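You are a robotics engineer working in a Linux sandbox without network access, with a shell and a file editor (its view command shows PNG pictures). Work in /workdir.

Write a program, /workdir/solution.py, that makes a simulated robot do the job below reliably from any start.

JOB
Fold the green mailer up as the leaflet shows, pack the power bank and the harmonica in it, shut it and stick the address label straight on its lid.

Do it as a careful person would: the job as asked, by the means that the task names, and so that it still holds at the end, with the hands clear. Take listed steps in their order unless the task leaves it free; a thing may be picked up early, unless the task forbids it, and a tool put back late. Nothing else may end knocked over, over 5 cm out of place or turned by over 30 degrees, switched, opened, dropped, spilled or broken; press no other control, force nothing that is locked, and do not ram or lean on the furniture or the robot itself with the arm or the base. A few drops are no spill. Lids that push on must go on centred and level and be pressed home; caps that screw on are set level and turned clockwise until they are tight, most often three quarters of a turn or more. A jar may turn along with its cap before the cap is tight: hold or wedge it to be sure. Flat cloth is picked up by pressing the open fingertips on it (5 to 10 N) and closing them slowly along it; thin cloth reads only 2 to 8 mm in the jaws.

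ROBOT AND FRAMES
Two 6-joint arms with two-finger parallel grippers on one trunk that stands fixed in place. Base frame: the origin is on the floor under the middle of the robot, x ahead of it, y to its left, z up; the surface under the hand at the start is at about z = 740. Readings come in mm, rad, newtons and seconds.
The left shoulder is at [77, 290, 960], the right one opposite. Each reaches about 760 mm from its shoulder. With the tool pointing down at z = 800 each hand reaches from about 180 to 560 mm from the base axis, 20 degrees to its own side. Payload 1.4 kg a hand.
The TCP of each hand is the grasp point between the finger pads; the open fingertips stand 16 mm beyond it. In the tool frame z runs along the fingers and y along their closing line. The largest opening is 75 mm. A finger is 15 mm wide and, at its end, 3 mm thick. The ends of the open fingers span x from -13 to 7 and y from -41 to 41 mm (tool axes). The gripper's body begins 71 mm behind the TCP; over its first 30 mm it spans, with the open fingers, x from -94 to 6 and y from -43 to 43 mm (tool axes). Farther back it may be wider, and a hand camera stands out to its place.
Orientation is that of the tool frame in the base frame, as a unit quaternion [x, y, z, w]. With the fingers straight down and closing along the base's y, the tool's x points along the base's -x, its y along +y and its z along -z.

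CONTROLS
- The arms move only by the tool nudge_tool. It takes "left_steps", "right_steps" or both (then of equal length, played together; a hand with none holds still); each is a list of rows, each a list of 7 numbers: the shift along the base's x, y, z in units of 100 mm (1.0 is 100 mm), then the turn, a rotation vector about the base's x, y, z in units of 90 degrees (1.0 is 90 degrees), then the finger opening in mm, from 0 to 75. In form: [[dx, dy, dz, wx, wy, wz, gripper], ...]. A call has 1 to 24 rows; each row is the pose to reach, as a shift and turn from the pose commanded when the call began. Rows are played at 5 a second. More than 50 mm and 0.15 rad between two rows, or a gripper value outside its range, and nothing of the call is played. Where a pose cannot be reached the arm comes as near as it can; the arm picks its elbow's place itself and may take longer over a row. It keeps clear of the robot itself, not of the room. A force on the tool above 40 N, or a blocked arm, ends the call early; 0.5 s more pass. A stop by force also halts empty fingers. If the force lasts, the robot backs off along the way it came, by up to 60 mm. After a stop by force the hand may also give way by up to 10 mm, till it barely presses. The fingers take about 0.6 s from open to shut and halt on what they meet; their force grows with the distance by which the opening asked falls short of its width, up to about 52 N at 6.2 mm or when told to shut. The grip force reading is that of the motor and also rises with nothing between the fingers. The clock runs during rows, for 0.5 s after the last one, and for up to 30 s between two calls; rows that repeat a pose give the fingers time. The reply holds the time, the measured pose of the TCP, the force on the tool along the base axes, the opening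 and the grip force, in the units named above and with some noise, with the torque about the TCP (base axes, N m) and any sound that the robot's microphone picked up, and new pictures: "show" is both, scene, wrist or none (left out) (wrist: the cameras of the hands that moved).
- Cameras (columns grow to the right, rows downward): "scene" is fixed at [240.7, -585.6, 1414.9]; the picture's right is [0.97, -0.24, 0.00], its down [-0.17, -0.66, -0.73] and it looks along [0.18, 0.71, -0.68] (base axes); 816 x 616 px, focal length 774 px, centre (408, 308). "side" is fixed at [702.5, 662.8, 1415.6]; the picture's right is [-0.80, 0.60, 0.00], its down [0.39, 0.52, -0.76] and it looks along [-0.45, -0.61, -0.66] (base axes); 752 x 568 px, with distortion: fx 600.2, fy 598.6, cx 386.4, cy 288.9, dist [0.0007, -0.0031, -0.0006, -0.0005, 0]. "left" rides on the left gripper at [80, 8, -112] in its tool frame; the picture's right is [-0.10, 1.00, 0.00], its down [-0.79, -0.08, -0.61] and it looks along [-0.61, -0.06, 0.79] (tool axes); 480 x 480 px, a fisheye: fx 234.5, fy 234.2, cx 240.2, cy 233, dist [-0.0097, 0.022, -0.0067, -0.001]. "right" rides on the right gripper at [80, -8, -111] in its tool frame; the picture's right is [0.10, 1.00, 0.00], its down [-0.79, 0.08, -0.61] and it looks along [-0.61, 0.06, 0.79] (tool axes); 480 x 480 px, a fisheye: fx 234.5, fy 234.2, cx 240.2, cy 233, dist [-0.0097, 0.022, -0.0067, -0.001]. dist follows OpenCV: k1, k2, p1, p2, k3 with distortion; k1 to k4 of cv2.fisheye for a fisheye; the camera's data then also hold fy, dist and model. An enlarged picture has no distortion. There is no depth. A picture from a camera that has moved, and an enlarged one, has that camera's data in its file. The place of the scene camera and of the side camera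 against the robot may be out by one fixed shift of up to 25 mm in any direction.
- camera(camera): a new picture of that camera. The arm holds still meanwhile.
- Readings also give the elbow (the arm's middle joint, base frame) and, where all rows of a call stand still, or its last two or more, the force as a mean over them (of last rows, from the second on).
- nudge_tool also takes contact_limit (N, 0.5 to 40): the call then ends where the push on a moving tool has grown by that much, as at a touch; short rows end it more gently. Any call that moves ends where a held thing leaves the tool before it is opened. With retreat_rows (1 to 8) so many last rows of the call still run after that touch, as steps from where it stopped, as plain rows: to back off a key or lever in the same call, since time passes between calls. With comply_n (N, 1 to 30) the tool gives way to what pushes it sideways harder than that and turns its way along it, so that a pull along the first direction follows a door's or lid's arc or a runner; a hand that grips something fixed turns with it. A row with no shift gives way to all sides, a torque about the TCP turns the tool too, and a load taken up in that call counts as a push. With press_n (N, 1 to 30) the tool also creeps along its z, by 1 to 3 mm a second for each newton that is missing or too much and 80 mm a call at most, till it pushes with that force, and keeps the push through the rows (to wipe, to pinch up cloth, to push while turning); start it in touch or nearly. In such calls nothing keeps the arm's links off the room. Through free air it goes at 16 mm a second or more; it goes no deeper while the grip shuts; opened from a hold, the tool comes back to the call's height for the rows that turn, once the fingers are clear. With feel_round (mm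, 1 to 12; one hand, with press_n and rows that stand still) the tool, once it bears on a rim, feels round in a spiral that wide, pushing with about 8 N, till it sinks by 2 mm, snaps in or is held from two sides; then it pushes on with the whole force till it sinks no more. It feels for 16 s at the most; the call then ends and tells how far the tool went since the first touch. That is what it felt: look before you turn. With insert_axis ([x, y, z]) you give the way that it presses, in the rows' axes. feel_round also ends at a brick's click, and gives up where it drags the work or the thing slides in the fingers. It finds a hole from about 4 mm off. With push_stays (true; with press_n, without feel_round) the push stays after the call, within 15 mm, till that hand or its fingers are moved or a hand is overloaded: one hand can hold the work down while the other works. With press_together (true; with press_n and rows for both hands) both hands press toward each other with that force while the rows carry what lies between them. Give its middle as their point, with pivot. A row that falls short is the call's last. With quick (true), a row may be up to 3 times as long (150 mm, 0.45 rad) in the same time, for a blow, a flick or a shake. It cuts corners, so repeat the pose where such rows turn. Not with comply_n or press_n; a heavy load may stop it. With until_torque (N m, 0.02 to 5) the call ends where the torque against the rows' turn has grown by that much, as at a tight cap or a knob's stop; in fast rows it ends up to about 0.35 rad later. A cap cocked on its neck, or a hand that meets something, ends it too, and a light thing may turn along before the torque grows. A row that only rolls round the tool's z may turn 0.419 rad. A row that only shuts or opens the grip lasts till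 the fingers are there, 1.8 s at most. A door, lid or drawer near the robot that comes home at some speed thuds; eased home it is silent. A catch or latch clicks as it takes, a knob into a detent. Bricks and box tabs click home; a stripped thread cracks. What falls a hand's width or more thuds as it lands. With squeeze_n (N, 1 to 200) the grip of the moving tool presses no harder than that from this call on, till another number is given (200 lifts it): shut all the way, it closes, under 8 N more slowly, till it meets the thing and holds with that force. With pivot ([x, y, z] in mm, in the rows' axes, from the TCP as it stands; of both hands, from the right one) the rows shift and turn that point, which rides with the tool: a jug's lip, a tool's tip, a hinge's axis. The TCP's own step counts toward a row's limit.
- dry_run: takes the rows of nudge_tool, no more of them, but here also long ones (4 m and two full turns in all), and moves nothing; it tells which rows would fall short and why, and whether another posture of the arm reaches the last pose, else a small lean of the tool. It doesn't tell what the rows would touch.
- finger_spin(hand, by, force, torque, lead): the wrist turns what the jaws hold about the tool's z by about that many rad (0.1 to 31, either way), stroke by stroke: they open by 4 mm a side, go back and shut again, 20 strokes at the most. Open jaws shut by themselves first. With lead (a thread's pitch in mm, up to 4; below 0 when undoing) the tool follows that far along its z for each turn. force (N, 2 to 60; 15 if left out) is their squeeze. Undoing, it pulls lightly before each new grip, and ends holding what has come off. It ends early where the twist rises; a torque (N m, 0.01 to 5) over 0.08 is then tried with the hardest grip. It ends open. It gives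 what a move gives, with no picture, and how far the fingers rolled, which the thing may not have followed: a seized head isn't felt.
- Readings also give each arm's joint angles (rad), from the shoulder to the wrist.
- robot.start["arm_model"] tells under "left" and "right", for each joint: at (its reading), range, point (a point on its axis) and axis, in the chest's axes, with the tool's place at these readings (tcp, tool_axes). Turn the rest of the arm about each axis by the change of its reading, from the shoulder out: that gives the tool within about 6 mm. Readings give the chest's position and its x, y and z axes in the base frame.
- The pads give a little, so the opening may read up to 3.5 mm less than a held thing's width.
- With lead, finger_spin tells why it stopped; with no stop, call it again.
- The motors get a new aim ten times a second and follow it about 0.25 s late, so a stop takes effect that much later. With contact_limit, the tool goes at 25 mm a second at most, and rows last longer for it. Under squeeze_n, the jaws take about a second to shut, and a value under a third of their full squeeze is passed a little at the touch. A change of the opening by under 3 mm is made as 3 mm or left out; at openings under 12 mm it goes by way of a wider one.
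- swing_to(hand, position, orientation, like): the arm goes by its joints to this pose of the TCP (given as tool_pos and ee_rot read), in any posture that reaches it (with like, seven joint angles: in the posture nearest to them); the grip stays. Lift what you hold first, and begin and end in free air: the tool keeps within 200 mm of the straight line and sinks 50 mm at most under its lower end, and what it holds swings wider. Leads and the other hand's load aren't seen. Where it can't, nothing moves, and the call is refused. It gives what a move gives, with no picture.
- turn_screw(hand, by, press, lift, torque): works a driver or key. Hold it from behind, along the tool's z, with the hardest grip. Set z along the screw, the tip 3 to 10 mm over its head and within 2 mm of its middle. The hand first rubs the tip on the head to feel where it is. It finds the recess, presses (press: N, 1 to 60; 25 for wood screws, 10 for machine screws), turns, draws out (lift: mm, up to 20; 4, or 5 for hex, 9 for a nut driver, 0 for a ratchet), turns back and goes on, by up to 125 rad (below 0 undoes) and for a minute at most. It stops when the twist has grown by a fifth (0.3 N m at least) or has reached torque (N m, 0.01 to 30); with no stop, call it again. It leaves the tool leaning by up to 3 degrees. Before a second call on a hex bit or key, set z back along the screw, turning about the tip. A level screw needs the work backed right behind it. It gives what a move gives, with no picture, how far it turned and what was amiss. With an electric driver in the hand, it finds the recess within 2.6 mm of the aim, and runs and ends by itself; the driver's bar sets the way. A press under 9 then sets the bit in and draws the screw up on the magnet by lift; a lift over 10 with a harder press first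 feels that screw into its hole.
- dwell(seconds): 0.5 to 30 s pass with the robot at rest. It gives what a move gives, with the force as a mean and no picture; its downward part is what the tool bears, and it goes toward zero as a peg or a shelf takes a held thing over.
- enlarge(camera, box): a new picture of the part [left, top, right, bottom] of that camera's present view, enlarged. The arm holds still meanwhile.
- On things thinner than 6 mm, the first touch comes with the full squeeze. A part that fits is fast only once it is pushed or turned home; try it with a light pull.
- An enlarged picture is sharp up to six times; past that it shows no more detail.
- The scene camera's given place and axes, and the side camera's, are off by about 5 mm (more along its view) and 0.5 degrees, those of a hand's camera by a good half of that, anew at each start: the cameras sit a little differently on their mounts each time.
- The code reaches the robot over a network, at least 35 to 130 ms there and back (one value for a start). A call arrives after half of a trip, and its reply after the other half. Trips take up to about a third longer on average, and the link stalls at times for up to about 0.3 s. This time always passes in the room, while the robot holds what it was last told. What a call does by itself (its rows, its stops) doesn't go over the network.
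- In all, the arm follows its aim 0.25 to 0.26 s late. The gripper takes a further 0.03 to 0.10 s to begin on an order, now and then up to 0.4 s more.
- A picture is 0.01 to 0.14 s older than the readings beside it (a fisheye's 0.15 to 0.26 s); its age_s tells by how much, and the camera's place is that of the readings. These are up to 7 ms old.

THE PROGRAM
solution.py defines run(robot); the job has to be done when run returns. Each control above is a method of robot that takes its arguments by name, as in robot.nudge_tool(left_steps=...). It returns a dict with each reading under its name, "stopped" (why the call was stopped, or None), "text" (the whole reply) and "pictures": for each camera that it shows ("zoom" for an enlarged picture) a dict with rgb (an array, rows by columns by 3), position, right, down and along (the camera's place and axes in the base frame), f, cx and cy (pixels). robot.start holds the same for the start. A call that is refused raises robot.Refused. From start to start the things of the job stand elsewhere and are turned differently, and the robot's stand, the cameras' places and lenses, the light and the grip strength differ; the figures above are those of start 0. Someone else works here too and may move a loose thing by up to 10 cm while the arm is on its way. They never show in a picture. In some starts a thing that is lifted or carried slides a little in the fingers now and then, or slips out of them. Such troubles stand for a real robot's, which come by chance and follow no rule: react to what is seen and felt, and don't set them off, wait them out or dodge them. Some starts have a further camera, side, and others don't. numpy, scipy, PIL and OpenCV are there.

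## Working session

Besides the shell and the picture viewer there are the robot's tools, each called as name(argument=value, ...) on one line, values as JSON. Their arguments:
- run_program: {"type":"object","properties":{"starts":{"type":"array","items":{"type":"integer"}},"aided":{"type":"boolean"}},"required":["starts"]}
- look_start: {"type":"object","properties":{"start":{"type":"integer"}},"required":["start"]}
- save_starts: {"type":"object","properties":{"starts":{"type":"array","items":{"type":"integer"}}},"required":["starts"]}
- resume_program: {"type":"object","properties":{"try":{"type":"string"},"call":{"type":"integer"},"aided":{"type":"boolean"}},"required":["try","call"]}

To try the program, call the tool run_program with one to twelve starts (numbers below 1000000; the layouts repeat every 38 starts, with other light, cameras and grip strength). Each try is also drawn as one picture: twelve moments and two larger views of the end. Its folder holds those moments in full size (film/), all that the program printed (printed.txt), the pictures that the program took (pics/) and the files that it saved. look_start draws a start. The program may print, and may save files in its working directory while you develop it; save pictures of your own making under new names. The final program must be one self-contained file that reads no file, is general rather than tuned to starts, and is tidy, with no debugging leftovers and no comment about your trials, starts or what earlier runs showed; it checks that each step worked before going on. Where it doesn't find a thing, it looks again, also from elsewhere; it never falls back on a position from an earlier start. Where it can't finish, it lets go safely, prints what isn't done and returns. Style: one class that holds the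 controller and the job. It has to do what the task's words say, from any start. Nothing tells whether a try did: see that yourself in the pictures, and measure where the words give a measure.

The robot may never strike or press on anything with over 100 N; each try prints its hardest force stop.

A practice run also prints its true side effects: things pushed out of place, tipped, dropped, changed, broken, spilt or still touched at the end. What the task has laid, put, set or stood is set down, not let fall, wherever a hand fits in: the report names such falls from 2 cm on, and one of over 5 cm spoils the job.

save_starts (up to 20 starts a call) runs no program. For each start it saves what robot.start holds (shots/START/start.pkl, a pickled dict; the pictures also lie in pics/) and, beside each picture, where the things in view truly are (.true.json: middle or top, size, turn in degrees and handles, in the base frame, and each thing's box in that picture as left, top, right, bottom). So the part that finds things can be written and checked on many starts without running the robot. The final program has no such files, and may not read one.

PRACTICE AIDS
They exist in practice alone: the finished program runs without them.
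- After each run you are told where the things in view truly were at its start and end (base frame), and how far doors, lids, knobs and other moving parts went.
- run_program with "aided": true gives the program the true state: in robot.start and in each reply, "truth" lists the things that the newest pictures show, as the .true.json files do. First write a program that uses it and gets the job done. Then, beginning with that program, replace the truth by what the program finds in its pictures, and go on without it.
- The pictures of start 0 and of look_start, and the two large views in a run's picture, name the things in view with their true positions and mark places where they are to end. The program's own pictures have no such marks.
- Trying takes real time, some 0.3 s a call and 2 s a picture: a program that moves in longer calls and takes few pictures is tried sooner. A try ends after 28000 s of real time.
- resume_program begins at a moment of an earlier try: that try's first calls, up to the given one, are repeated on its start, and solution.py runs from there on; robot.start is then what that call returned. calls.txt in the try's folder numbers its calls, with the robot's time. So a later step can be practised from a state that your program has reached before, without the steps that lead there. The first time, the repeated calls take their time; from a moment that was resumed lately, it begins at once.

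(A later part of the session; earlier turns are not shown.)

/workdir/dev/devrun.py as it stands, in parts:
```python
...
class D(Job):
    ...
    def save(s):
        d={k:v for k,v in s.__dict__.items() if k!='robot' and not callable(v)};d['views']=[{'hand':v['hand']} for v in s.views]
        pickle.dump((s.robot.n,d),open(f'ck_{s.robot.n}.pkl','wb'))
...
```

View /tmp/end.png

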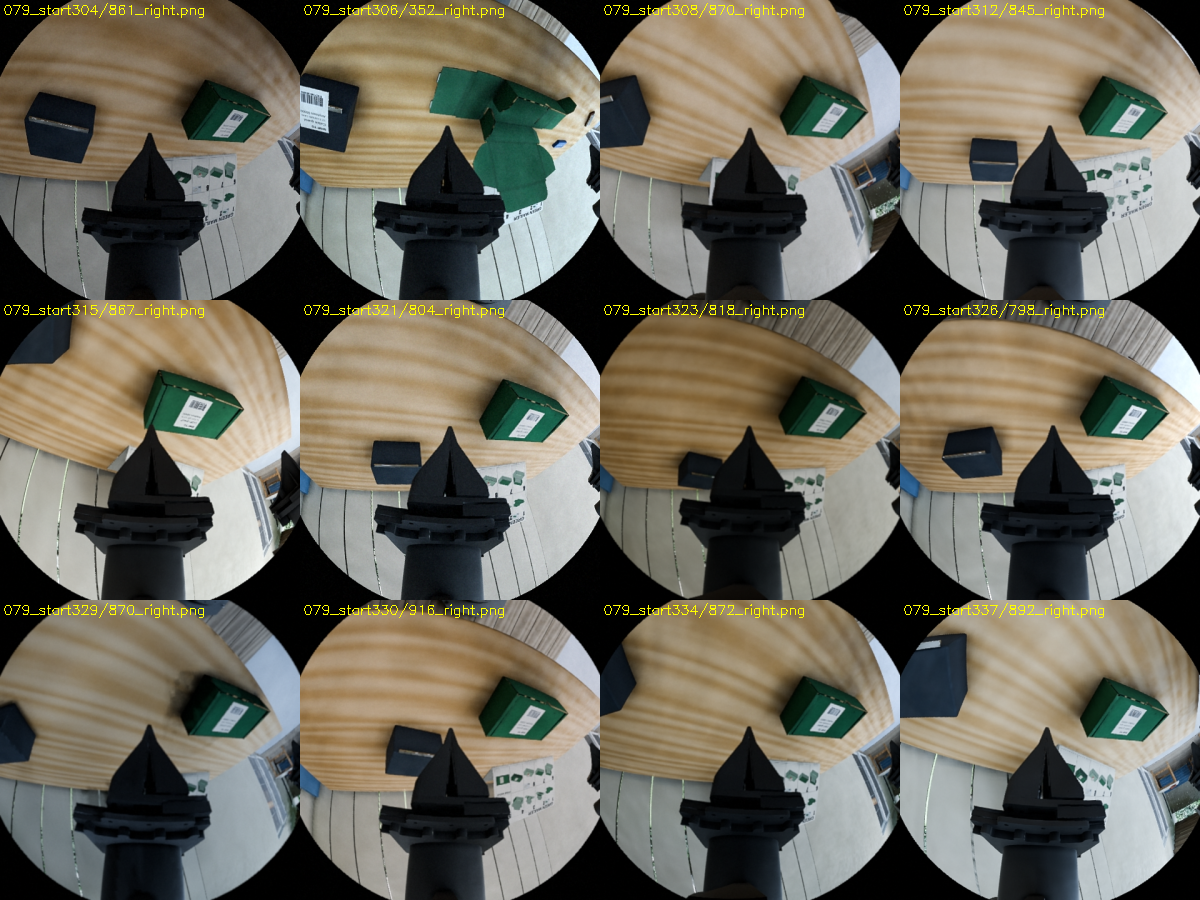

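View /tmp/p306.png

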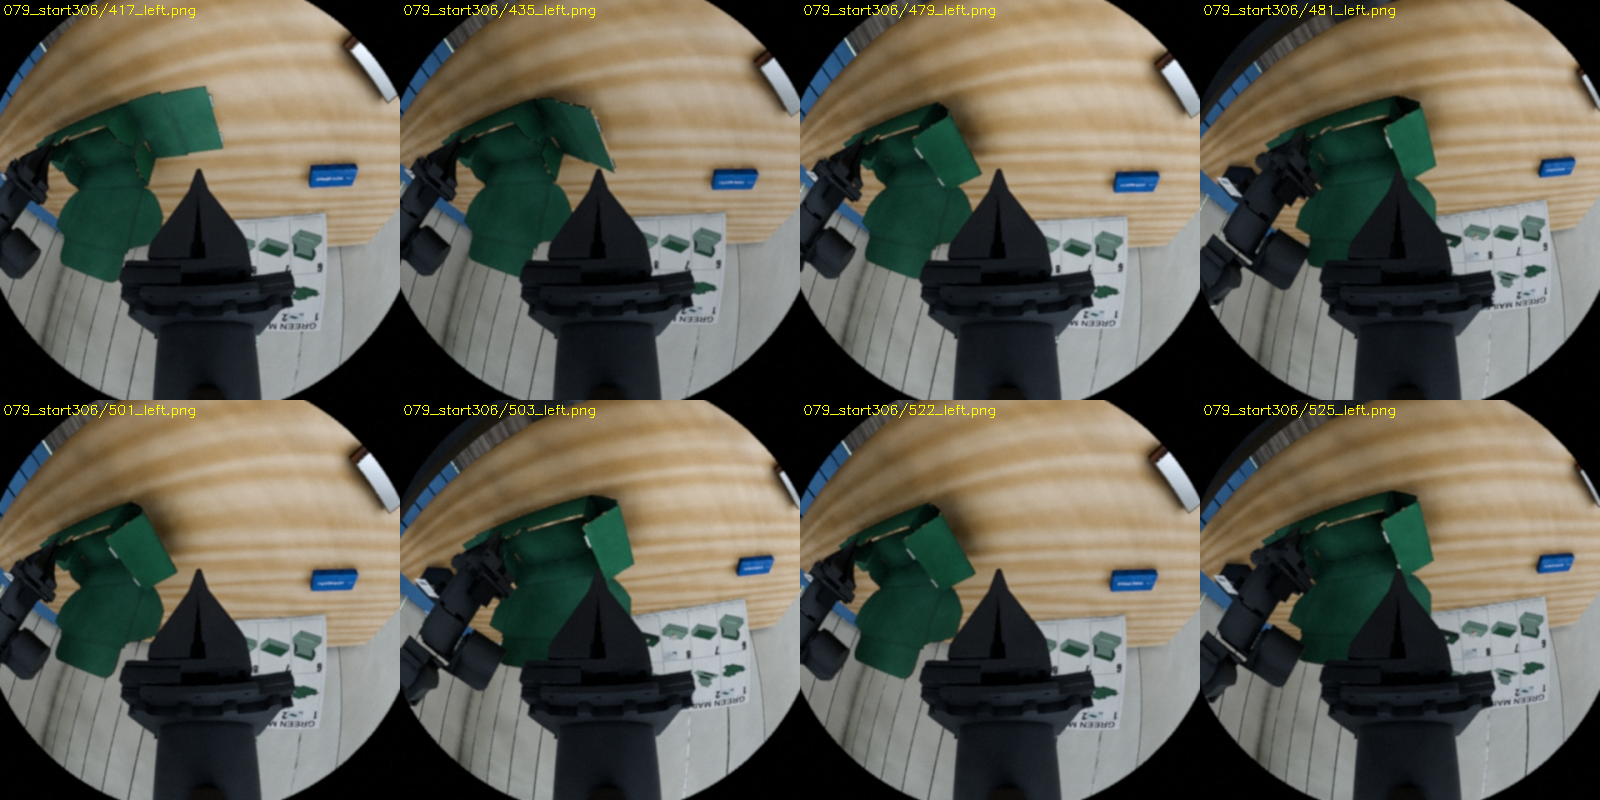

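```bash
cd /workdir/runs; for f in 06[3-9]_*/log.txt 07?_*/log.txt; do for s in left right; do n=$(grep -c "STEP latch the $s" $f); if [ $n -gt 1 ]; then echo "$f $s $n"; fi; done; done; echo; grep -h "drawn" 06[7-9]_*/log.txt 07?_*/log.txt | awk '{print $4}' | sort | uniq -c; grep -n "STEP latch\|STEP set the back" 072_start158/log.txt 072_start171/log.txt 072_start154/log.txt| cut -c1-100; grep -A24 "STEP latch the left" 072_start158/log.txt | cut -c1-150; sed -n '372,445p' 079_start306/calls.txt | awk '{printf "%s:%.1f:%s ",$1,$2,substr($4,1,3)}'
```

```text
063_start0/log.txt right 3
066_start84/log.txt right 3
066_start86/log.txt right 3
067_start126/log.txt left 3
067_start134/log.txt left 2
067_start149/log.txt left 3

     84 0
      1 0.0
      1 0.37
      1 0.54
      1 0.72
      1 0.75
      2 0.76
      1 0.78
      1 0.8
      1 0.82
      1 0.84
      1 0.95
      1 0.98
      2 1.0
      2 1.01
      1 1.06
      1 1.08
      1 1.11
      1 1.22
      1 1.29
      1 1.31
      1 1.32
      1 1.59
      1 1.9
     50 2
     34 err
072_start158/log.txt:212:#400 t723 STEP set the back wall upright
072_start158/log.txt:216:#413 t743 STEP latch the left side
072_start158/log.txt:250:#472 t841 STEP latch the right side
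072_start171/log.txt:230:#435 t813 STEP set the back wall upright
072_start171/log.txt:234:#447 t832 STEP latch the left side
072_start171/log.txt:274:#514 t946 STEP latch the right side
072_start154/log.txt:218:#400 t708 STEP latch the left side
072_start154/log.txt:252:#460 t805 STEP latch the right side
#413 t743 STEP latch the left side
     33.44 -3.17 1.0 err [-3.4 -0.5  1.5] {Ltop:2,Louter:37,Lwing:-3} box(-1, 11, 0, 0)
     58.44 -2.86 0.43 err [-2.2 -0.2  1.9] {Linner:4,Ltop:5,Louter:55,Lwing:-3} box(-1, 11, 0, 0)
     78.44 1.61 0.0 err [ 1.5 -2.3 -0.8] {Linner:5,Ltop:6,Lwing:-3,Louter:72} box(-1, 11, 0, 0)
     98.44 -0.6 0.29 err [-1.0 -1.6  2.6] {Linner:5,Ltop:6,Lwing:-3} box(-1, 11, 0, 0)
     118.44 3.07 0.18 err [ 1.1 -1.1  4.5] {Linner:13,Ltop:15,Lwing:-3} box(-1, 11, 0, 0)
     138.44 3.71 0.73 err [-0.3 -0.7  5.2] {Linner:14,Ltop:35,Lwing:-3} box(-1, 11, 0, 0)
     158.44 1.0 1.4 err [-2.7 -2.5  2.1] {Linner:14,Ltop:58,Lwing:-3} box(-1, 11, 0, 0)
     178.44 1.94 1.58 err [-3.5 -2.2  2.0] {Linner:12,Ltop:78,Lwing:-3} box(-1, 11, 0, 0)
     198.44 1.6 1.93 err [-4.8 -0.8  1.6] {Linner:11,Lwing:-3} box(-1, 11, 0, 0)
     218.44 4.61 2.22 err [-1.9  0.5  4.6] {Linner:23,Ltop:100,Lwing:-3} box(-1, 11, 0, 0)
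     238.44 3.69 3.05 err [-1.2  0.6  3.7] {Linner:47,Ltop:99,Lwing:-3} box(-1, 11, 0, 0)
     258.44 6.63 3.71 err [-3.2  0.8  6.6] {Linner:68,Lwing:-3} box(-1, 11, 0, 0)
     258.44 6.0 4.91 err [-2.9 -0.1  6.0] {Linner:69,Lwing:-3} box(-1, 11, 0, 0)
     258.44 5.77 5.99 err [-3.4 -0.4  5.8] {Linner:69,Lwing:-3} box(-1, 11, 0, 0)
     258.44 5.53 6.0 err [-3.1 -0.3  5.5] {Linner:70,Lwing:-3} box(-1, 11, 0, 0)
#430 rolled err [-3.1 -0.3  5.5] {Linner:70,Lwing:-3} box(-1, 11, 0, 0)
#432 pinched 8.4 770.8 err [-0.5  2.2  2.4] {Linner:109,Ltop:71,Lwing:-3} box(-2, 13, 0, 0)
#433 t773 SOUND heard: click, click
#433 drawn 11.5 2 err [-0.3 -3.8 -5.0] {Linner:99,Ltop:81,Lwing:-3} box(-2, 13, 0, 0)
#439 seated err [  0.6  -7.7 -10.3] {Lwing:-3} box(-2, 13, 0, 0)
#442 see [397.0  -2.6 -89.9] moved [2.2 0.6 0.2] {tuck:2,Rbackear:84,Rinner:2,Lfrontear:83,Lwing:-5} 0.94 [154] ERR [-11.0  -1.6   0.1] TRUE{'left fro
#449 see [396.2  -1.4 -90.0] moved [-0.8  1.1 -0.1] {Rbackear:84,Rinner:2,Lfrontear:83,Lwing:-3} 0.97 [163, 178] ERR [-11.8  -0.4  -0.3] TRUE{'left fr
#453 taken 2.5 err [-1.0 -0.6 -0.8] {Lwing:-3} box(0, 15, 0, 2)
#456 see [396.9  -1.4 -89.8] moved [ 0.8 -0.0  0.2] {tuck:2,Rbackear:84,Rinner:3,Lfrontear:83,Lwing:-3} 0.99 [164] ERR [-13.1   0.6  -0.1] 
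372:689.8:nud 373:691.8:nud 374:693.6:nud 375:694.6:nud 376:695.6:nud 377:696.6:nud 378:698.0:nud 379:700.9:nud 380:702.5:nud 381:703.9:nud 382:705.3:nud 383:706.7:nud 384:708.6:nud 385:711.3:nud 386:713.7:nud 387:713.8:cam 388:716.9:nud 389:718.5:nud 390:720.1:nud 391:721.7:nud 392:723.1:nud 393:724.6:nud 394:726.0:nud 395:727.5:nud 396:728.9:nud 397:730.3:nud 398:731.7:nud 399:733.6:nud 400:735.7:nud 401:737.1:nud 402:739.8:nud 403:741.4:nud 404:742.1:nud 405:743.5:nud 406:745.1:nud 407:751.7:nud 408:753.7:nud 409:755.1:nud 410:756.7:nud 411:758.3:nud 412:760.1:nud 413:762.2:nud 414:763.6:nud 415:765.0:nud 416:766.8:nud 417:768.7:nud 418:770.7:nud 419:772.1:nud 420:773.5:nud 421:775.8:nud 422:777.0:nud 423:778.4:nud 424:781.3:nud 425:782.7:nud 426:784.6:nud 427:786.9:nud 428:789.5:nud 429:789.5:cam 430:792.4:nud 431:792.5:cam 432:796.2:nud 433:798.6:nud 434:800.2:nud 435:801.9:nud 436:803.5:nud 437:804.9:nud 438:806.5:nud 439:807.9:nud 440:809.3:nud 441:810.7:nud 442:812.2:nud 443:813.0:nud 444:813.8:nud 445:815.1:nud 
```

```bash
cd /workdir/dev; sed -n '/def turn_folds/,/def from_above/p' core.py; sed -n '/def at(/,/def ready/p' job.py; sed -n '/^def hold_at/,/^def project/p' core.py; sed -n '/^def restore/,/^def /p' devtools.py
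```

```text
    def turn_folds(self, lines, state, expected, trusts):
        """Sets one fold after another to the angle that agrees best with the sight lines and with what is expected."""
        state = state.copy()
        for name, trust in trusts.items():
            k, moving, frames = FOLD_AT[name], branch(name), self.panel_frames(state)
            behind = [cast(frames, [other for other in NAMES if other not in moving], *line[:2]) for line in lines]

            def worth(*angles):
                trial = np.r_[state[:k], angles, state[k + len(angles):]]
                doubt = np.log(1 + ((trial - expected)[k:k + len(angles)] / 5) ** 2).sum()
                return self.agreement(lines, trial, moving, behind) - trust * doubt

            side, _, part = name.partition(" ")
            if part in ("top", "inner") and state[FOLD_AT[f"{side} outer"]] > 75:
                state[k] = 90
                continue
            if part == "outer" and trusts[moving[1]] == WORKED:
                rolls = itertools.product(range(0, 61, 15), (0, 30, 60), (0, 35, 60))
                state[k:k + 3] = max([state[k:k + 3], (90, 90, 90), *rolls], key=lambda angles: worth(*angles))
            angle = max([state[k], *np.arange(-50 if "ear" in name else -8, 116, 6.0)], key=worth)
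            state[k] = max(angle + np.array([0, -3, -1.5, 1.5, 3]), key=worth)
        return state

    def fit_mailer(self, views, before, held):
        """Fits the mailer's place and folds to some views, and tells what share of the green in them that explains."""
        def fitted(start):
            choices = np.tile(start, (6, 1))
            choices[:, folds] += np.outer(np.linspace(0, 1, 6), (before - expected)[folds])
            state = max(choices, key=lambda choice: self.agreement(lines, choice) - 0.5 * abs(choice - expected).sum())
            for _ in range(3):
                last, state = state, self.climb(lines, self.turn_folds(lines, state, expected, trusts), (6, 2))
                if abs(state - last).max() < 7:
                    break
            return state

        def worth(state):
            moved = np.linalg.norm((state - expected)[BOX_AT] * [1, 1, 2])
            return self.agreement(lines, state) - (20 if held else 3) * moved

        lines, expected = [self.sight_lines(view) for view in views], self.state.copy()
        sides = {"front", "back", "lid", "tuck", *(view["hand"] for view in views)}
        trusts = {name: WORKED if abs(expected[k] - before[k]) > 2 else UNTOUCHED for name, k in FOLD_AT.items() if name.split()[0] in sides}
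        folds, climbed = [FOLD_AT[name] for name in trusts], self.climb(lines, expected, (24, 6, 2))
        self.state = max(map(fitted, [climbed, expected] if abs(climbed - expected).max() > 5 else [climbed]), key=worth)
        spread = np.full(STATES, 0.001)
        spread[BOX_AT], spread[folds] = (3, 3, 1), 3
        self.spread = np.diag(spread ** 2)
        for view in views:
            self.absorb(view, (3, 2.5, 2.5))
        return self.agreement(lines, self.state) / sum(np.maximum(line[2], 0).sum() + 500 for line in lines)

    def from_above(self, view, image, height=TABLE):
    def at(self, hand, point, heading, lean_x=0.0, lean_y=0.0):
        """A fingertip pose given in the mailer's frame as for the right hand, and mirrored for the left."""
        side = SIDE[hand]
        return self.box() @ hold_at(np.multiply(point, [side, 1, 1]), heading if side > 0 else -180 - heading,
                                    side * lean_x, lean_y)

    def toward(self, hand, vector):
        return self.box()[:3, :3] @ np.multiply(vector, [SIDE[hand], 1, 1])

    def local(self, hand, point=None):
        point = self.tip(hand)[:3, 3] if point is None else point
        return apply(inverse(self.box()), point) * [SIDE[hand], 1, 1]

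    def folded(self, angles):
        state = self.state.copy()
        for name, angle in angles.items():
            state[FOLD_AT[name]] = angle
        return self.panel_frames(state)

    def creased(self, name, angle):
        self.most[name] = max(self.most[name], angle)
        self.state[FOLD_AT[name]] = rest_after(self.most[name])

    def ready(self, hand, vantage=READY):
def hold_at(point, heading, lean_x=0.0, lean_y=0.0):
    """A fingertip pose: the camera side faces the heading, and the wrist leans toward +x and +y (degrees)."""
    c, s = np.cos(heading * DEG), np.sin(heading * DEG)
    down = np.array([[c, s, 0], [s, -c, 0], [0, 0, -1.0]])
    return frame(point, turn(np.array([-lean_y, lean_x, 0]) * DEG) @ down)


def project(lens, local):
def restore(cls,robot,path):
    n,d=pickle.load(open(path,'rb'));J=cls.__new__(cls);J.__dict__.update(d);J.robot=Counter(robot,n);return J
SHORT={'front wall':'front','back wall':'back','tuck flap':'tuck'}
def folds(reply):
```

```bash
cd /workdir/runs; for r in 067_start126 067_start134 067_start149; do echo == $r; sed -n '/STEP latch the left/,/STEP .*right/p' $r/log.txt | grep "^#" | grep -v "taken\|box up\|under\|box down" | head -24 | cut -c1-135; done; cd ../dev; python - <<'EOF'
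from PIL import Image
import glob
ims=[Image.open(f).crop((0,70,300,290)).resize((660,484),Image.LANCZOS).point(lambda v:min(255,int(v*1.9))) for f in ('../runs/079_start306/pics/417_left.png','../runs/079_start306/pics/435_left.png')]
o=Image.new('RGB',(1320,484));[o.paste(m,(660*k,0)) for k,m in enumerate(ims)];o.save('/tmp/z.png')
EOF
```

```text
== 067_start126
#376 t697 STEP latch the left side
#393 rolled err [-1.4  3.3  6.1] {Linner:71,Lwing:-3} box(-5, 0, 0, 0)
#394 t724 NOTE ['stopped in row 2 (left hand): the held thing left the tool; the commanded pose is now the measured one']
#396 pinched 8.5 727.8 err [1.2 4.9 1.4] {Linner:106,Ltop:74,Lwing:-3} box(-5, 0, 0, 0)
#397 t730 SOUND click, click
#397 drawn 9.2 2 err [ 2.0 -1.8 -9.4] {Linner:99,Ltop:81,Lwing:-3} box(-5, 0, 0, 0)
#403 seated err [ 0.8 -5.9 -7.4] {Lwing:-3} box(-6, 0, 0, 0)
#409 see [397.7  -5.6 -90.2] moved [1.0 0.4 0.1] {Rbackear:83,Rinner:2,Rwing:4,Ltop:98,Linner:4,Lwing:-4} 0.99 [139, 106] ERR [ 0.7 -5.
#409 t752 STEP latch the left side
#420 rolled err [ 0.4 -1.0 -0.1] {Lwing:-3} box(-6, 0, 0, 0)
#422 pinched 8.5 772.3 err [ 1.9 -4.7 -4.0] {Lwing:-3} box(-6, 0, 0, 0)
#423 drawn 11.6 0 err [ 1.9 -7.1 -6.3] {Lwing:-3} box(-6, 0, 0, 0)
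#424 drawn 10.5 0 err [  2.5 -10.1  -7.3] {Lwing:-3} box(-6, 0, 0, 0)
#427 pinched 8.5 780.7 err [ 1.4 -1.9 -1.0] {Lwing:-3} box(-6, 0, 0, 0)
#428 drawn 14.8 0 err [ 1.3 -4.4 -2.0] {Lwing:-3} box(-6, 0, 0, 0)
#429 drawn 13.8 0 err [  3.8 -10.0 -14.5] {Lwing:-3} box(-6, 0, 0, 0)
#432 pinched 8.9 789.6 err [ 1.4 -1.6 -1.8] {Lwing:-3} box(-6, 0, 0, 0)
#433 drawn 18.2 0 err [ 1.5 -4.9 -1.1] {Lwing:-3} box(-6, 0, 0, 0)
#434 drawn 14.5 0 err [  3.9  -8.8 -12.5] {Lwing:-3} box(-6, 0, 0, 0)
#441 seated err [ 0.1 -5.4 -7.2] {Lwing:-3} box(-6, 0, 0, 0)
#447 see [398.1  -5.3 -90.3] moved [ 0.4  0.4 -0.1] {lid:2,Rbackear:83,Rinner:2,Rwing:4,Ltop:21,Lwing:-3} 0.98 [143, 109] ERR [ 0.1 -5.
#447 t817 STEP latch the left side
#458 rolled err [-0.3 -0.2  1.1] {Lwing:-3} box(-5, 0, 0, 0)
#460 pinched 8.5 836.8 err [ 1.9 -7.1 -7.6] {Lwing:-3} box(-5, 0, 0, 0)
== 067_start134
#413 t759 STEP latch the left side
#430 rolled err [-2.7  0.8  5.7] {Linner:79,Lwing:-3} box(-2, -6, 0, 0)
#431 t786 NOTE ['stopped in row 2 (left hand): the held thing left the tool; the commanded pose is now the measured one']
#433 pinched 8.7 789.5 err [-0.7 -0.3  1.7] {Linner:111,Ltop:69,Lwing:-3} box(-2, -6, 1, 1)
#434 drawn 29.2 0 err [ 1.2 -2.1  3.2] {Linner:111,Ltop:69,Lwing:-3} box(-3, -7, 1, 0)
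#435 drawn 29.2 0 err [ 3.8 -6.4  1.2] {Linner:111,Ltop:69,Lwing:-3} box(-3, -7, 1, 0)
#438 pinched 8.4 797.9 err [ 0.4 -6.9  0.4] {Linner:111,Ltop:69,Lwing:-3} box(-3, -7, 1, 0)
#439 t800 SOUND click, click
#439 drawn 14.7 2 err [ 1.4 -8.4  1.7] {Linner:100,Ltop:80,Lwing:-3} box(-3, -7, 1, 0)
#445 seated err [ 1.8 -1.7 -7.1] {Lwing:-4,lid:-2} box(-3, -6, 1, 0)
#451 see [390.4   1.8 -90.5] moved [0.5 1.3 0.1] {Router:-2,Rtop:14,Rinner:-11,Ltop:96,Lwing:-4} 0.97 [144, 124] ERR [ 6.4 -2.2 -0.0] 
#451 t821 STEP latch the left side
#462 rolled err [-0.8  0.5  0.7] {Lwing:-3} box(-2, -6, 0, 0)
#464 pinched 8.6 842.6 err [ 1.4 -4.1 -6.3] {Lwing:-3,lid:-2} box(-2, -6, 0, 0)
#465 drawn 11.3 0 err [ 2.7 -5.9 -3.9] {Lwing:-3,lid:-2} box(-2, -6, 0, 0)
#466 drawn 9.6 0 err [  4.0  -8.8 -14.2] {} box(-2, -6, 0, 0)
#469 pinched 8.6 851.3 err [ 1.0 -1.0 -3.1] {Lwing:-3} box(-2, -6, 0, 0)
#470 drawn 14.6 0 err [ 1.1 -3.0 -1.2] {Lwing:-3} box(-2, -6, 0, 0)
#471 drawn 9.0 0 err [  3.0  -6.1 -14.1] {} box(-2, -6, 0, 0)
#474 pinched 8.6 860.0 err [ 1.5  0.7 -2.9] {Lwing:-3} box(-2, -6, 0, 0)
#475 drawn 19.0 0 err [ 2.3 -0.8 -0.7] {Lwing:-3} box(-2, -6, 0, 0)
#476 drawn 18.9 0 err [ 3.4 -3.2 -0.6] {Lwing:-3} box(-2, -6, 0, 0)
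#483 seated err [ 0.4 -2.6 -6.1] {Lwing:-3,lid:-2} box(-2, -6, 0, 0)
#486 see [389.6   2.0 -90.8] moved [-0.8  0.2 -0.3] {lid:-1,tuck:2,Router:-2,Rtop:14,Rinner:-11,Lwing:-4} 0.96 [148] ERR [ 5.6 -2.0 -0.
== 067_start149
#392 t746 STEP latch the left side
#405 t769 NOTE ['stopped in row 4 (left hand): the held thing left the tool; the commanded pose is now the measured one']
#410 rolled err [-0.7  1.9  4.5] {Linner:76,Lwing:-3} box(1, 2, -1, 0)
#412 pinched 8.5 778.2 err [1.9 3.1 0.8] {Linner:112,Ltop:68,Lwing:-3}
#413 t780 SOUND click, click
#413 drawn 11.8 2 err [ 2.5 -1.7 -5.4] {Linner:100,Ltop:80,Lwing:-3}
#419 seated err [ 0.8 -6.5 -9.6] {Lwing:-4}
#425 see [394.5  -6.9 -90.7] moved [0.7 0.9 0.1] {Rtop:2,Rwing:4,Linner:3,Lwing:-3} 0.95 [115, 90] ERR [-0.5  2.1  0.8] 
#425 t802 STEP latch the left side
#436 rolled err [ 0.3 -0.4  0.9] {Lwing:-3} box(2, 2, -1, 0)
#438 pinched 8.6 822.8 err [ 2.6 -4.0 -2.7] {Lwing:-3}
#439 drawn 11.6 0 err [ 2.4 -7.1 -6.9] {Lwing:-3}
#440 drawn 9.8 0 err [ 3.2 -9.1 -5.5] {Lwing:-3}
#443 pinched 8.6 832.1 err [ 3.0 -1.6  0.0] {Lwing:-3}
#444 drawn 15.5 0 err [ 2.7 -5.0 -1.5] {Lwing:-3}
#445 drawn 9.1 0 err [  4.9 -11.5 -15.9] {Lwing:-3}
#448 pinched 8.6 841.2 err [ 2.5 -0.6 -0.4] {Lwing:-3}
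#449 drawn 20.4 0 err [ 3.2 -6.4 -1.8] {Lwing:-3}
#450 drawn 17.3 0 err [ 2.7 -5.7 -4.6] {Lwing:-3}
#457 seated err [ 1.4 -5.3 -8.2] {Lwing:-4}
#463 see [394.7  -6.0 -90.7] moved [0.2 0.9 0.0] {Rtop:2,Rwing:4,Linner:5,Lwing:-2} 0.95 [137, 93] ERR [-0.3  2.0  0.8] 
#463 t868 STEP latch the left side
#474 rolled err [ 0.8 -0.8  1.2] {Lwing:-3} box(2, 1, -1, 0)
#476 pinched 8.6 889.7 err [ 2.9 -4.0 -4.9] {Lwing:-3} box(2, 0, 0, 0)
```

View /tmp/z.png

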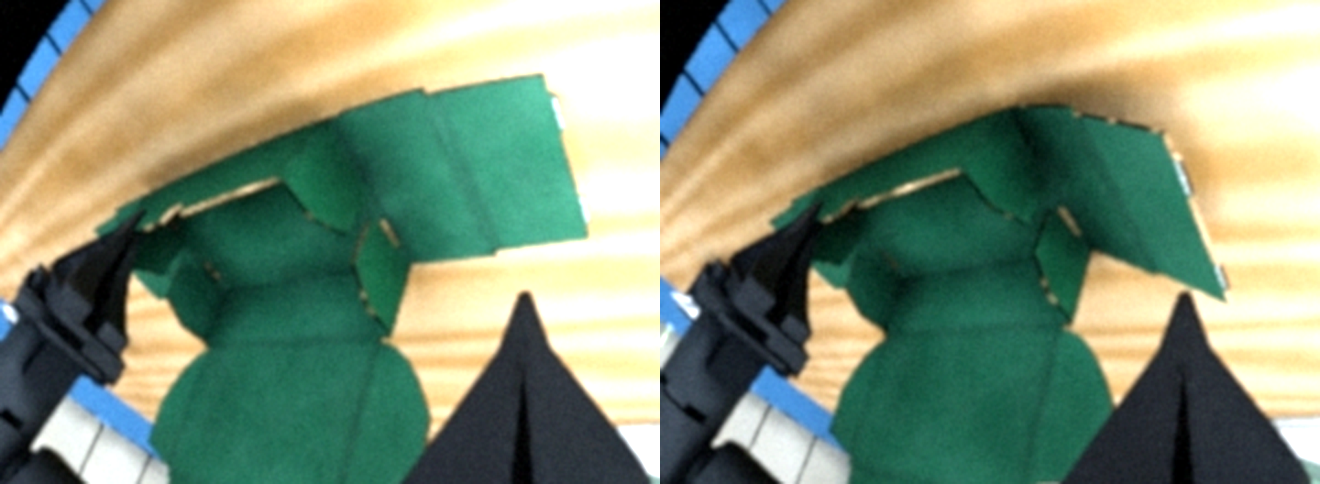

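```bash
cd /workdir; cmp solution.py dev/final_078.py && echo same; wc solution.py; ls; ls dev | head -100
```

```text
same
  2242  14703 122442 solution.py
dev
pics
runs
shots
solution.py
start0
view
__pycache__
build.py
c1.py
c2.py
c3.py
c4.py
c5.py
cam.py
core.py
core_v10.py
core_v11.py
core_v12.py
core_v13.py
core_v14.py
core_v15.py
core_v16.py
core_v8.py
core_v9.py
devrun.py
devtools.py
ed.py
final.py
final_071.py
final_075.py
final_078.py
final_v13.py
fits005.pkl
fits007.pkl
flat.py
job.py
job_v10.py
job_v11.py
job_v12.py
job_v13.py
job_v14.py
job_v15.py
job_v16.py
job_v7.py
job_v8.py
job_v9.py
kin.py
l1.py
l2.py
l3.py
l4.py
lay.py
leaf.py
m1.py
m2.py
m3.py
mock.py
mont.py
o1.py
o2.py
opt.py
p1.py
p10.py
p2.py
p3.py
p4.py
p5.py
p6.py
p7.py
p8.py
p9.py
pv.py
q1.py
q2.py
s1.py
s2.py
s3.py
s4.py
s5.py
s6.py
s7.py
s8.py
sm.sh
stub.py
summ.py
t1.py
t10.py
t11.py
t12.py
t13.py
t2.py
t20.py
t21.py
t3.py
t4.py
t5.py
t6.py
t7.py
t8.py
t9.py
v1.py
v2.py
v3.py
v4.py
wrap.py
```

```bash
cd /workdir; grep -n "^class \|^def \|    def " solution.py | head -200
```

```text
65:def mirrored(points):
69:def blank_panels():
101:def prism(outline, cut):
111:def branch(name):
126:class Unfinished(Exception):
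130:def unit(v):
135:def skew(v):
139:def turn(vector):
147:def turn_of(matrix):
151:def frame(position=(0, 0, 0), axes=np.eye(3)):
157:def hinge(point, vector):
162:def inverse(t):
166:def apply(t, points):
170:def angle_between(a, b):
174:def blend(a, b, share):
179:def hold_at(point, heading, lean_x=0.0, lean_y=0.0):
186:def project(lens, local):
198:def disc(radius):
202:def rectangle(left, right, near, far):
206:def laid(outline, place):
214:def on_map(cells, points):
218:def shortfall(value, least, scale):
223:def drawn(outlines, origin=GRID[0, 0], shape=GRID.shape[:2]):
231:def distance_from(cells):
235:def best_place(layers, yaws, allowed=True):
253:def best_rectangle(evidence, centre):
267:def placed(place, height=TABLE):
271:def sample(image, pixels):
275:def inside(outline, points):
284:def hand_balls(opening):
300:def block_gaps(block, balls):
310:def cast(frames, names, eye, rays, behind=None):
325:def rays_through(lens, pixels):
333:def rest_after(most):
338:def wrapped(angle):
342:def between(angle, table):
348:class MailerJob:
351:    def __init__(self, robot):
386:    def chain(self, hand, q):
395:    def solve(self, hand, tip, seed, limits):
414:    def weight_torques(self, hand, q):
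422:    def joint_errors(self, hand, q, way, state):
426:    def foot(self, hand, state):
430:    def correction(self, hand, q, way, state):
435:    def read_tool(self, hand):
438:    def tip(self, hand):
443:    def motors_for(self, hand, tip, seed):
454:    def arm_balls(self, hand, q, opening):
463:    def blocks(self, hand):
467:    def leaned_clear(self, hand, pose, opening):
484:    def call(self, control, **arguments):
490:    def note(self, reply):
499:    def learn_lag(self, hand):
509:    def aims(self, hand, track):
528:    def play(self, tracks, free=True, rest=1, **options):
543:    def spaced(self, rows, longest=42):
557:    def send(self, rows, options):
583:    def track(self, hand, poses, step, opening=None, push=None):
585:        def rounded(pose, least):
606:    def move(self, hand, *poses, step=25.0, opening=None, push=None, free=True, rest=1, **options):
609:    def settle(self, hand, within=1.0):
616:    def swing(self, hand, tip):
628:    def view_of(self, hand, picture):
651:    def look(self, hand):
654:    def camera_pose(self, view, state):
659:    def camera_slopes(self, view, state):
672:    def box(self, state=None):
676:    def fold(self, name):
679:    def panel_frames(self, state):
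686:    def edge_points(self, frames, eye):
701:    def find_edges(self, view, camera, frames, reach):
703:        def hits(pixels):
727:    def point_slopes(self, frames, points, owners):
741:    def absorb(self, view, reaches=(8, 5, 3, 2.5, 2.5), guess=None):
749:        def camera_at(x):
776:    def sight_lines(self, view):
795:    def agreement(self, lines, state, names=NAMES, behind=itertools.repeat(None)):
803:    def climb(self, lines, state, steps):
816:    def turn_folds(self, lines, state, expected, trusts):
823:            def worth(*angles):
839:    def fit_mailer(self, views, before, held):
841:        def fitted(start):
851:        def worth(state):
869:    def from_above(self, view, image, height=TABLE):
875:    def evidence(self, views, kind, height):
885:    def learn_table(self, views):
892:    def shades(self, view):
898:    def colour(self, view, kind):
900:        def within(values, low, high, blur):
917:    def match_blank(self, view):
922:    def outline(self, name, margin=0.0):
926:    def match_thing(self, name, views, allowed):
941:    def fit_thing(self, name, view, place):
981:    def at(self, hand, point, heading, lean_x=0.0, lean_y=0.0):
987:    def toward(self, hand, vector):
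990:    def local(self, hand, point=None):
994:    def folded(self, angles):
1000:    def creased(self, name, angle):
1004:    def ready(self, hand, vantage=READY):
1008:    def press(self, hand, pose, force):
1016:    def ease(self, hand, *poses, step=12):
1023:    def hold(self, hand, point, attitude, force=18, over=75, height=CARD):
1028:    def let_go(self, hand, over=75):
1032:    def lift(self, hand, edge, y, radius, attitude, angle, radial=6.0):
1034:        def pose(x, z, t=0):
1062:    def finger_pose(self, hand, point, attitude, opening, roll=0.0):
1068:    def drive(self, hand, row, values, push, most, chunk=4, within=2):
1084:    def release(self, hand, row, values, push):
1090:    def sweep(self, hand, name, on, path, last, push, most, clear, enter=None, leave=None, wait=0):
1094:        def row(angle, beside=None, back=0.0):
1116:    def above(self, hand, x, y, z, heading, lean_x=0.0, lean_y=0.0):
1121:    def park(self, hand):
1124:    def upright(self, hand, point, outward=0.0):
1132:    def loosen(self, shift, angle, folds=()):
1138:    def find_blank(self, view):
1155:    def survey(self):
1171:    def calibrate(self):
1184:    def chart(self, views):
1206:    def footprint(self, name, margin=0.0):
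1211:    def spot(self, name, views, doubt=0.0, within=450):
1225:    def search(self, name):
1244:    def sight(self, hand, name):
1259:    def ease_of(self, hand, pose, opening):
1267:    def site(self, stage, hand, x, before):
1288:    def plan(self):
1300:    def route(self, goal):
1302:        def path(shift, spin, wait, shares):
1308:        def cost(choice):
1330:    def touch_points(self, path, points):
1343:    def slide(self, path, points, height=CARD, force=7.0, outward=0.0):
1368:    def bring(self):
1398:    def grasp(self, place, lean, height=TABLE):
1402:    def best_grasp(self, name, leans, place=None, hand=None):
1410:    def draw_in(self, name, leans):
1434:    def holds(self, hand, name):
1437:    def fetch(self, name, leans, wanted=None):
1475:    def lay(self, hand, name, pose):
1486:    def free_places(self, name, hand, gap):
1488:        def crowding(place):
1503:    def put_aside(self, name, needed):
1530:    def start_back(self, hand):
1536:        def pose(x, z=0.0, angle=0.0):
1540:        def row(angle):
1559:    def sweep_back(self, hand, angle, wait=0):
1569:    def start_front(self, hand, place):
1573:        def on_lid(angle):
1577:        def pose(angle, raised=0.0):
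1603:    def crease_front(self, hand):
1604:        def row(angle):
1620:    def crease_ear(self, hand, wall):
1634:    def riding(self, name, pose, nominal, actual):
1638:    def front_grip(self, hand, angle=90.0):
1642:    def take(self, hand, pose, opening=36, thickest=8):
1651:    def drop(self, hand):
1658:    def take_front(self, hand):
1665:    def set_down(self, hand, force=14):
1671:    def raise_back(self, hand):
1675:        def pose(wall, ear):
1685:    def straighten_wing(self, hand):
1689:        def pose(angles):
1699:    def side_row(self, hand, total, back=0.0):
1713:    def carry(self, place, height):
1720:    def start_side(self, hand):
1738:    def rolled(self, hand):
1742:    def roll_side(self, hand):
1760:    def latch(self, hand):
1762:        def pose(z):
1783:    def seat(self, hand):
1785:        def pose(z):
1794:    def follow(self, hand):
1801:    def pack(self, name):
1809:        def beside(out, front, up):
1826:    def packed(self, name):
1829:    def fold_tuck(self, hand):
1831:        def pose(lid, tuck):
1850:    def fold_wing(self, hand):
1855:        def row(angle, back=0.0):
1876:    def tuck_row(self, hand, lid, tuck, out, off=3.0):
1882:    def crease_lid(self, hand):
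1884:        def row(lid, off=3.0):
1896:    def tuck_is_in(self):
1905:    def shut(self, hand):
1909:        def on_lid(key, angle, x, out, attitude, off=2.5):
1913:        def bearing(angle, force, off=2.5):
1917:        def pressing(angle, off=2.5):
1950:    def label_pinch(self, label, slope, flip, y=-27.0, z=0.0):
1955:    def label_grip(self, hand):
1959:        def ease(slope, flip):
1969:    def turn_for_label(self, hand, flip):
1971:        def ease(place):
1994:    def take_label(self, hand, slope, flip):
1996:        def label():
2032:    def stick_label(self, hand):
2042:    def lay_label(self, hand, slope, flip):
2046:        def pose(middle, far, over=0.0):
2068:    def see(self):
2087:    def steady(self, hand=None, how=None):
2107:    def bring_home(self, hand, slack=32):
2116:    def put_back(self, hand):
2124:    def back_off(self):
```

```bash
cd /workdir; sed -n 1,60p solution.py; cat dev/stub.py; cat dev/devrun.py
```

```text
"""Folds the green mailer, packs it, shuts it and labels it."""
import contextlib
import functools
import itertools
import re

import cv2
import numpy as np
from scipy.ndimage import map_coordinates
from scipy.spatial.transform import Rotation

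HANDS = ("left", "right")
OTHER = {"left": "right", "right": "left"}
SIDE = {"left": -1, "right": 1}
DEG = np.pi / 180
UP = np.array([0.0, 0.0, 1.0])
TABLE = 740.0
CARD = 3.0
JOINTS = [0, 1, 3, 4, 5, 6]
TIP = np.array([1.0, 0.0, 16.0])
ELBOW = 55 * DEG
# The middle and the half sizes of the platform that the arms stand on, with a margin.
PLATFORM = np.array([-40, 0, 700.0]), np.array([214, 470, 206.0])

CELL = 4.0
GRID = np.dstack(np.meshgrid(np.arange(-60, 1000, CELL), np.arange(-880, 800, CELL), indexing="ij"))
WIDEST = 62 * DEG
# How much a fit trusts the expected angle of a fold that has just been worked, and of one that was left alone.
WORKED, UNTOUCHED = 15, 30

# Half length, half width, and the heights of foot and top.
THINGS = {"power bank": (44, 23, TABLE, TABLE + 18), "harmonica": (46, 13, TABLE, TABLE + 18),
          "label": (28, 42, TABLE + 75, TABLE + 75)}
ITEMS = ("power bank", "harmonica")

# An arm's errors: joint zeros, backlash, sag, shift and turn of its foot, shift and turn of its camera.
ARM_MEAN = np.r_[0, 0, 0.7, 0, 0, 0, 0.15, 0.1, 0.03, 0.15, 0.13, 0.18, 0.05, -0.27, 0.85, 0.35,
                 0, 0, -1.5, 0, -0.75, 0, np.zeros(6)]
ARM_SPREAD = np.r_[0.6, 1, 1, 3.5, 2, 2.5, [0.04] * 6, 0.04, 0.08, 0.25, 0.25,
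                   14, 8, 5, 0.7, 0.6, 0.3, 3, 3, 3, 0.25, 0.25, 0.25]
FRICTION = np.array([0.33, 1.35, 0.9, 1.15, 1.05, 0.88]) * DEG
STIFFNESS = np.array([80.0, 80.0, 80.0, 10.0, 10.0, 10.0]) * 1000

WIDTH = {"power bank": 46, "harmonica": 28}
# Where each thing is laid in the mailer (x, y, heading), and how far the hand leans for it.
PACKING = {"power bank": (-45, 3, -90, 27), "harmonica": (36, 0, -135, 32)}
# Where a fingertip pins the mailer down, as for the right hand: the point and the hand's attitude.
PINS = {"middle": ((15, 2), (-15, 16, -12)), "base": ((45, 32), (-25, 28, -10)), "flap": ((190, 12), (-90, 20, -10))}
# Where a hand waits and looks at the mailer, and where it takes a second look.
READY, NEARER = ((235, -40, 140), -80, 15, -15), ((145, -70, 185), -80, 10, -15)
# The point about which the flat blank turns in the least room.
PIVOT = np.array([0.0, 46.0])
# The room that a stage needs if the right hand does it: left, right, near, far, lowest height, in the mailer's frame.
ROOM = {
    "back": [(-226, 226, -60, 60, 0), (-156, 156, -118, 210, 0), (-90, 90, 210, 286, 0), (156, 275, 95, 225, 0),
             (150, 290, 225, 270, 20), (230, 320, -10, 270, 42), (320, 355, 110, 180, 72)],
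    "walls": [(-226, 226, -60, 60, 0), (-160, 160, -118, 170, 0), (-226, 226, 60, 130, 14), (-285, 285, -110, 185, 32),
              (150, 265, 185, 250, 80), (-142, 142, 170, 240, 100)],
    "side": [(-226, 226, -60, 60, 0), (226, 272, -40, 10, 0), (272, 355, -40, 68, 22), (275, 345, -140, -105, 70),
             (-142, 142, 60, 200, 120)],
import sys
sys.path.insert(0,'/workdir/dev')
import devrun
def run(robot):devrun.go(robot,'see')
import sys,pickle,traceback,os
import job
from job import *
from devtools import *
KEEP=('hand','grip','lens','rgb','read','joints','way')
def slim(v):return {k:v[k] for k in KEEP}
def brief(f):return str({k.replace('right ','R').replace('left ','L'):round(v) for k,v in f.items() if abs(v)>1.4 and not(abs(v-90)<5.5 and k not in('lid','tuck') and 'wing' not in k)}).replace("'","").replace(' ','')
def true_box(reply):
    T=truth(reply);b=T.get('green mailer');A=[]
    for t in T.values():
        if 'pivot' in t:
            k=list(folds({'truth':[t]}))[0]
            if PANELS[k][0]=='base':A.append((PANELS[k][1][:2],t['pivot'][:2]))
    if b:A.append(([0,0],b['centre'][:2]))
    if len(A)<2:return np.r_[b['centre'][:2],b['yaw']] if b else None
    a=np.array([x for x,_ in A],float);c=np.array([x for _,x in A],float);am,cm=a.mean(0),c.mean(0);a-=am;c-=cm
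    y=np.degrees(np.arctan2((a[:,0]*c[:,1]-a[:,1]*c[:,0]).sum(),(a*c).sum()))
    if b:y=b['yaw']+np.clip(wrapped(y-b['yaw']),-.5,.5);return np.r_[b['centre'][:2],y]
    return np.r_[cm-laid(am,[0,0,y]),y]
class D(Job):
    mode='sync';stop=None;looks=[]
    def log(s,*a):
        with open('log.txt','a') as f:print(*a,file=f)
    def trace(s,tag,hand,*a):
        if not isinstance(s.robot,Counter):return
        if tag=='TROUBLE':a=[str(sys.exc_info()[1])]
        if tag in('SOUND','NOTE') and not a:return
        a=[x if isinstance(x,(str,list,tuple)) else np.round(x,2 if np.ndim(x)==0 else 1) for x in a]
        if tag=='STEP':
            s.step=a[0];s.save()
            if s.stop and s.stop in a[0]:raise SystemExit
        if hand is None:return s.log(f'#{s.robot.n} t{s.reply["t"]:.0f}',tag,*a)
        f=brief(folds(s.reply));b=truth(s.reply).get('green mailer')
        if b:
            d=apply(inverse(s.box()),b['centre']);d=(round(d[0]),round(d[1]),round(wrapped(b['yaw']-s.state[58])),round(b['tilt']))
            if max(map(abs,d))>1:f+=f' box{d}'
        s.log(f'#{s.robot.n}' if tag else '   ',tag,*a,'err',s.local(hand)-s.local(hand,s.goal[hand][:3,3]),f)
    def save(s):
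        d={k:v for k,v in s.__dict__.items() if k!='robot' and not callable(v)};d['views']=[{'hand':v['hand']} for v in s.views]
        pickle.dump((s.robot.n,d),open(f'ck_{s.robot.n}.pkl','wb'))
    def look(s,hand):
        v=Job.look(s,hand);s.reply=dict(s.reply,truth=s.robot.last.get('truth',[]));os.makedirs('v',exist_ok=True);s.looks=s.looks[-1:]+[s.reply['truth']]
        pickle.dump(dict(slim(dict(v,grip=s.grip[hand])),state=s.state,seen=s.seen,spread=s.spread,holder=s.holder,places=s.places,colour=getattr(s,'table_colour',0),other=(s.joints[OTHER[hand]],s.grip[OTHER[hand]]),truth=s.reply['truth'],step=getattr(s,'step','')),open(f'v/{s.robot.n}.pkl','wb'));return v
    def fit_mailer(s,*a):
        s.counts=[];s.share=Job.fit_mailer(s,*a);return s.share
    def absorb(s,*a):
        n=Job.absorb(s,*a);s.counts=getattr(s,'counts',[])+[n];return n
    def find_blank(s,view):
        b=true_box(s.reply)
        if s.mode in('sync','fix') and not s.views and b is not None:
            share,place=s.match_blank(view);s.state[BOX_AT]=b;s.spread[BOX_AT,BOX_AT]=np.diag([.1,.1,.01]);s.views.append(view)
            g=s.state.copy();g[BOX_AT]=[*place[:2],b[2]+wrapped(place[2]-b[2])];return s.absorb(view,(14,10,7,5,3,2.5,2.5),g)>40
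        r=Job.find_blank(s,view)
        s.log('  blank',r,*([] if b is None else ['err',np.r_[(s.state[BOX_AT]-b)[:2],wrapped(s.state[58]-b[2])]]));return r
    def sight(s,hand,name):
        r=Job.sight(s,hand,name);t=truth(s.reply).get(name.replace('label','address label'));p=s.places[name]
        s.log('  sight',name,r and round(r,1),t and np.r_[p[:2]-t['centre'][:2],wrapped(2*(p[2]-t['yaw']))/2]);return r
    def see(s):
        if s.mode!='sync':
            s.looks=[];old=s.state[BOX_AT].copy();Job.see(s);f={};b=None
            for t in s.looks:f.update(folds({'truth':t}));c=true_box({'truth':t});b=b if c is None else c
            e=None if b is None else np.r_[(s.state[BOX_AT]-b)[:2],wrapped(s.state[58]-b[2])]
            mine={k:s.fold(k) for k in FOLD_AT};bad={k:v for k,v in f.items() if abs(s.fold(k)-v)>5 and not(s.holder[0] and k.startswith(s.holder[0]))}
            s.log(f'#{s.robot.n} see',s.state[BOX_AT],'moved',s.state[BOX_AT]-old,brief(mine),f'{s.share:.2f}',s.counts,'ERR',e,'TRUE'+str({k:round(v) for k,v in bad.items()}) if bad else '')
            if s.mode=='fix':
                for k,v in bad.items():
                    if abs(s.fold(k)-v)>15 and k.split()[-1] not in('top','inner'):s.state[FOLD_AT[k]]=s.seen[FOLD_AT[k]]=v;s.log('FIXED',k)
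            return
        f={};b=None
        for h in HANDS:
            if h!=s.holder[0]:
                s.look(h);f.update(folds(s.reply));c=true_box(s.reply);b=b if c is None else c
        old=s.state[BOX_AT].copy()
        for k,v in f.items():s.state[FOLD_AT[k]]=v
        if b is not None:s.state[BOX_AT]=[*b[:2],old[2]+wrapped(b[2]-old[2])]
        s.log(f'#{s.robot.n} see',s.state[BOX_AT],'moved',s.state[BOX_AT]-old,brief(f))
def go(robot,mode='sync',stop=None,ck=None,then=None):
    if ck:J=restore(D,robot,ck)
    else:J=D(robot);dev(J)
    J.mode,J.stop=mode,stop
    try:
        if then:then(J)
        else:J.run()
    except SystemExit:print('stopped at',stop)
    except Exception:J.log(traceback.format_exc());print(traceback.format_exc()[-300:])
    J.save();J.log('END',J.robot.n,J.reply['t'])
```

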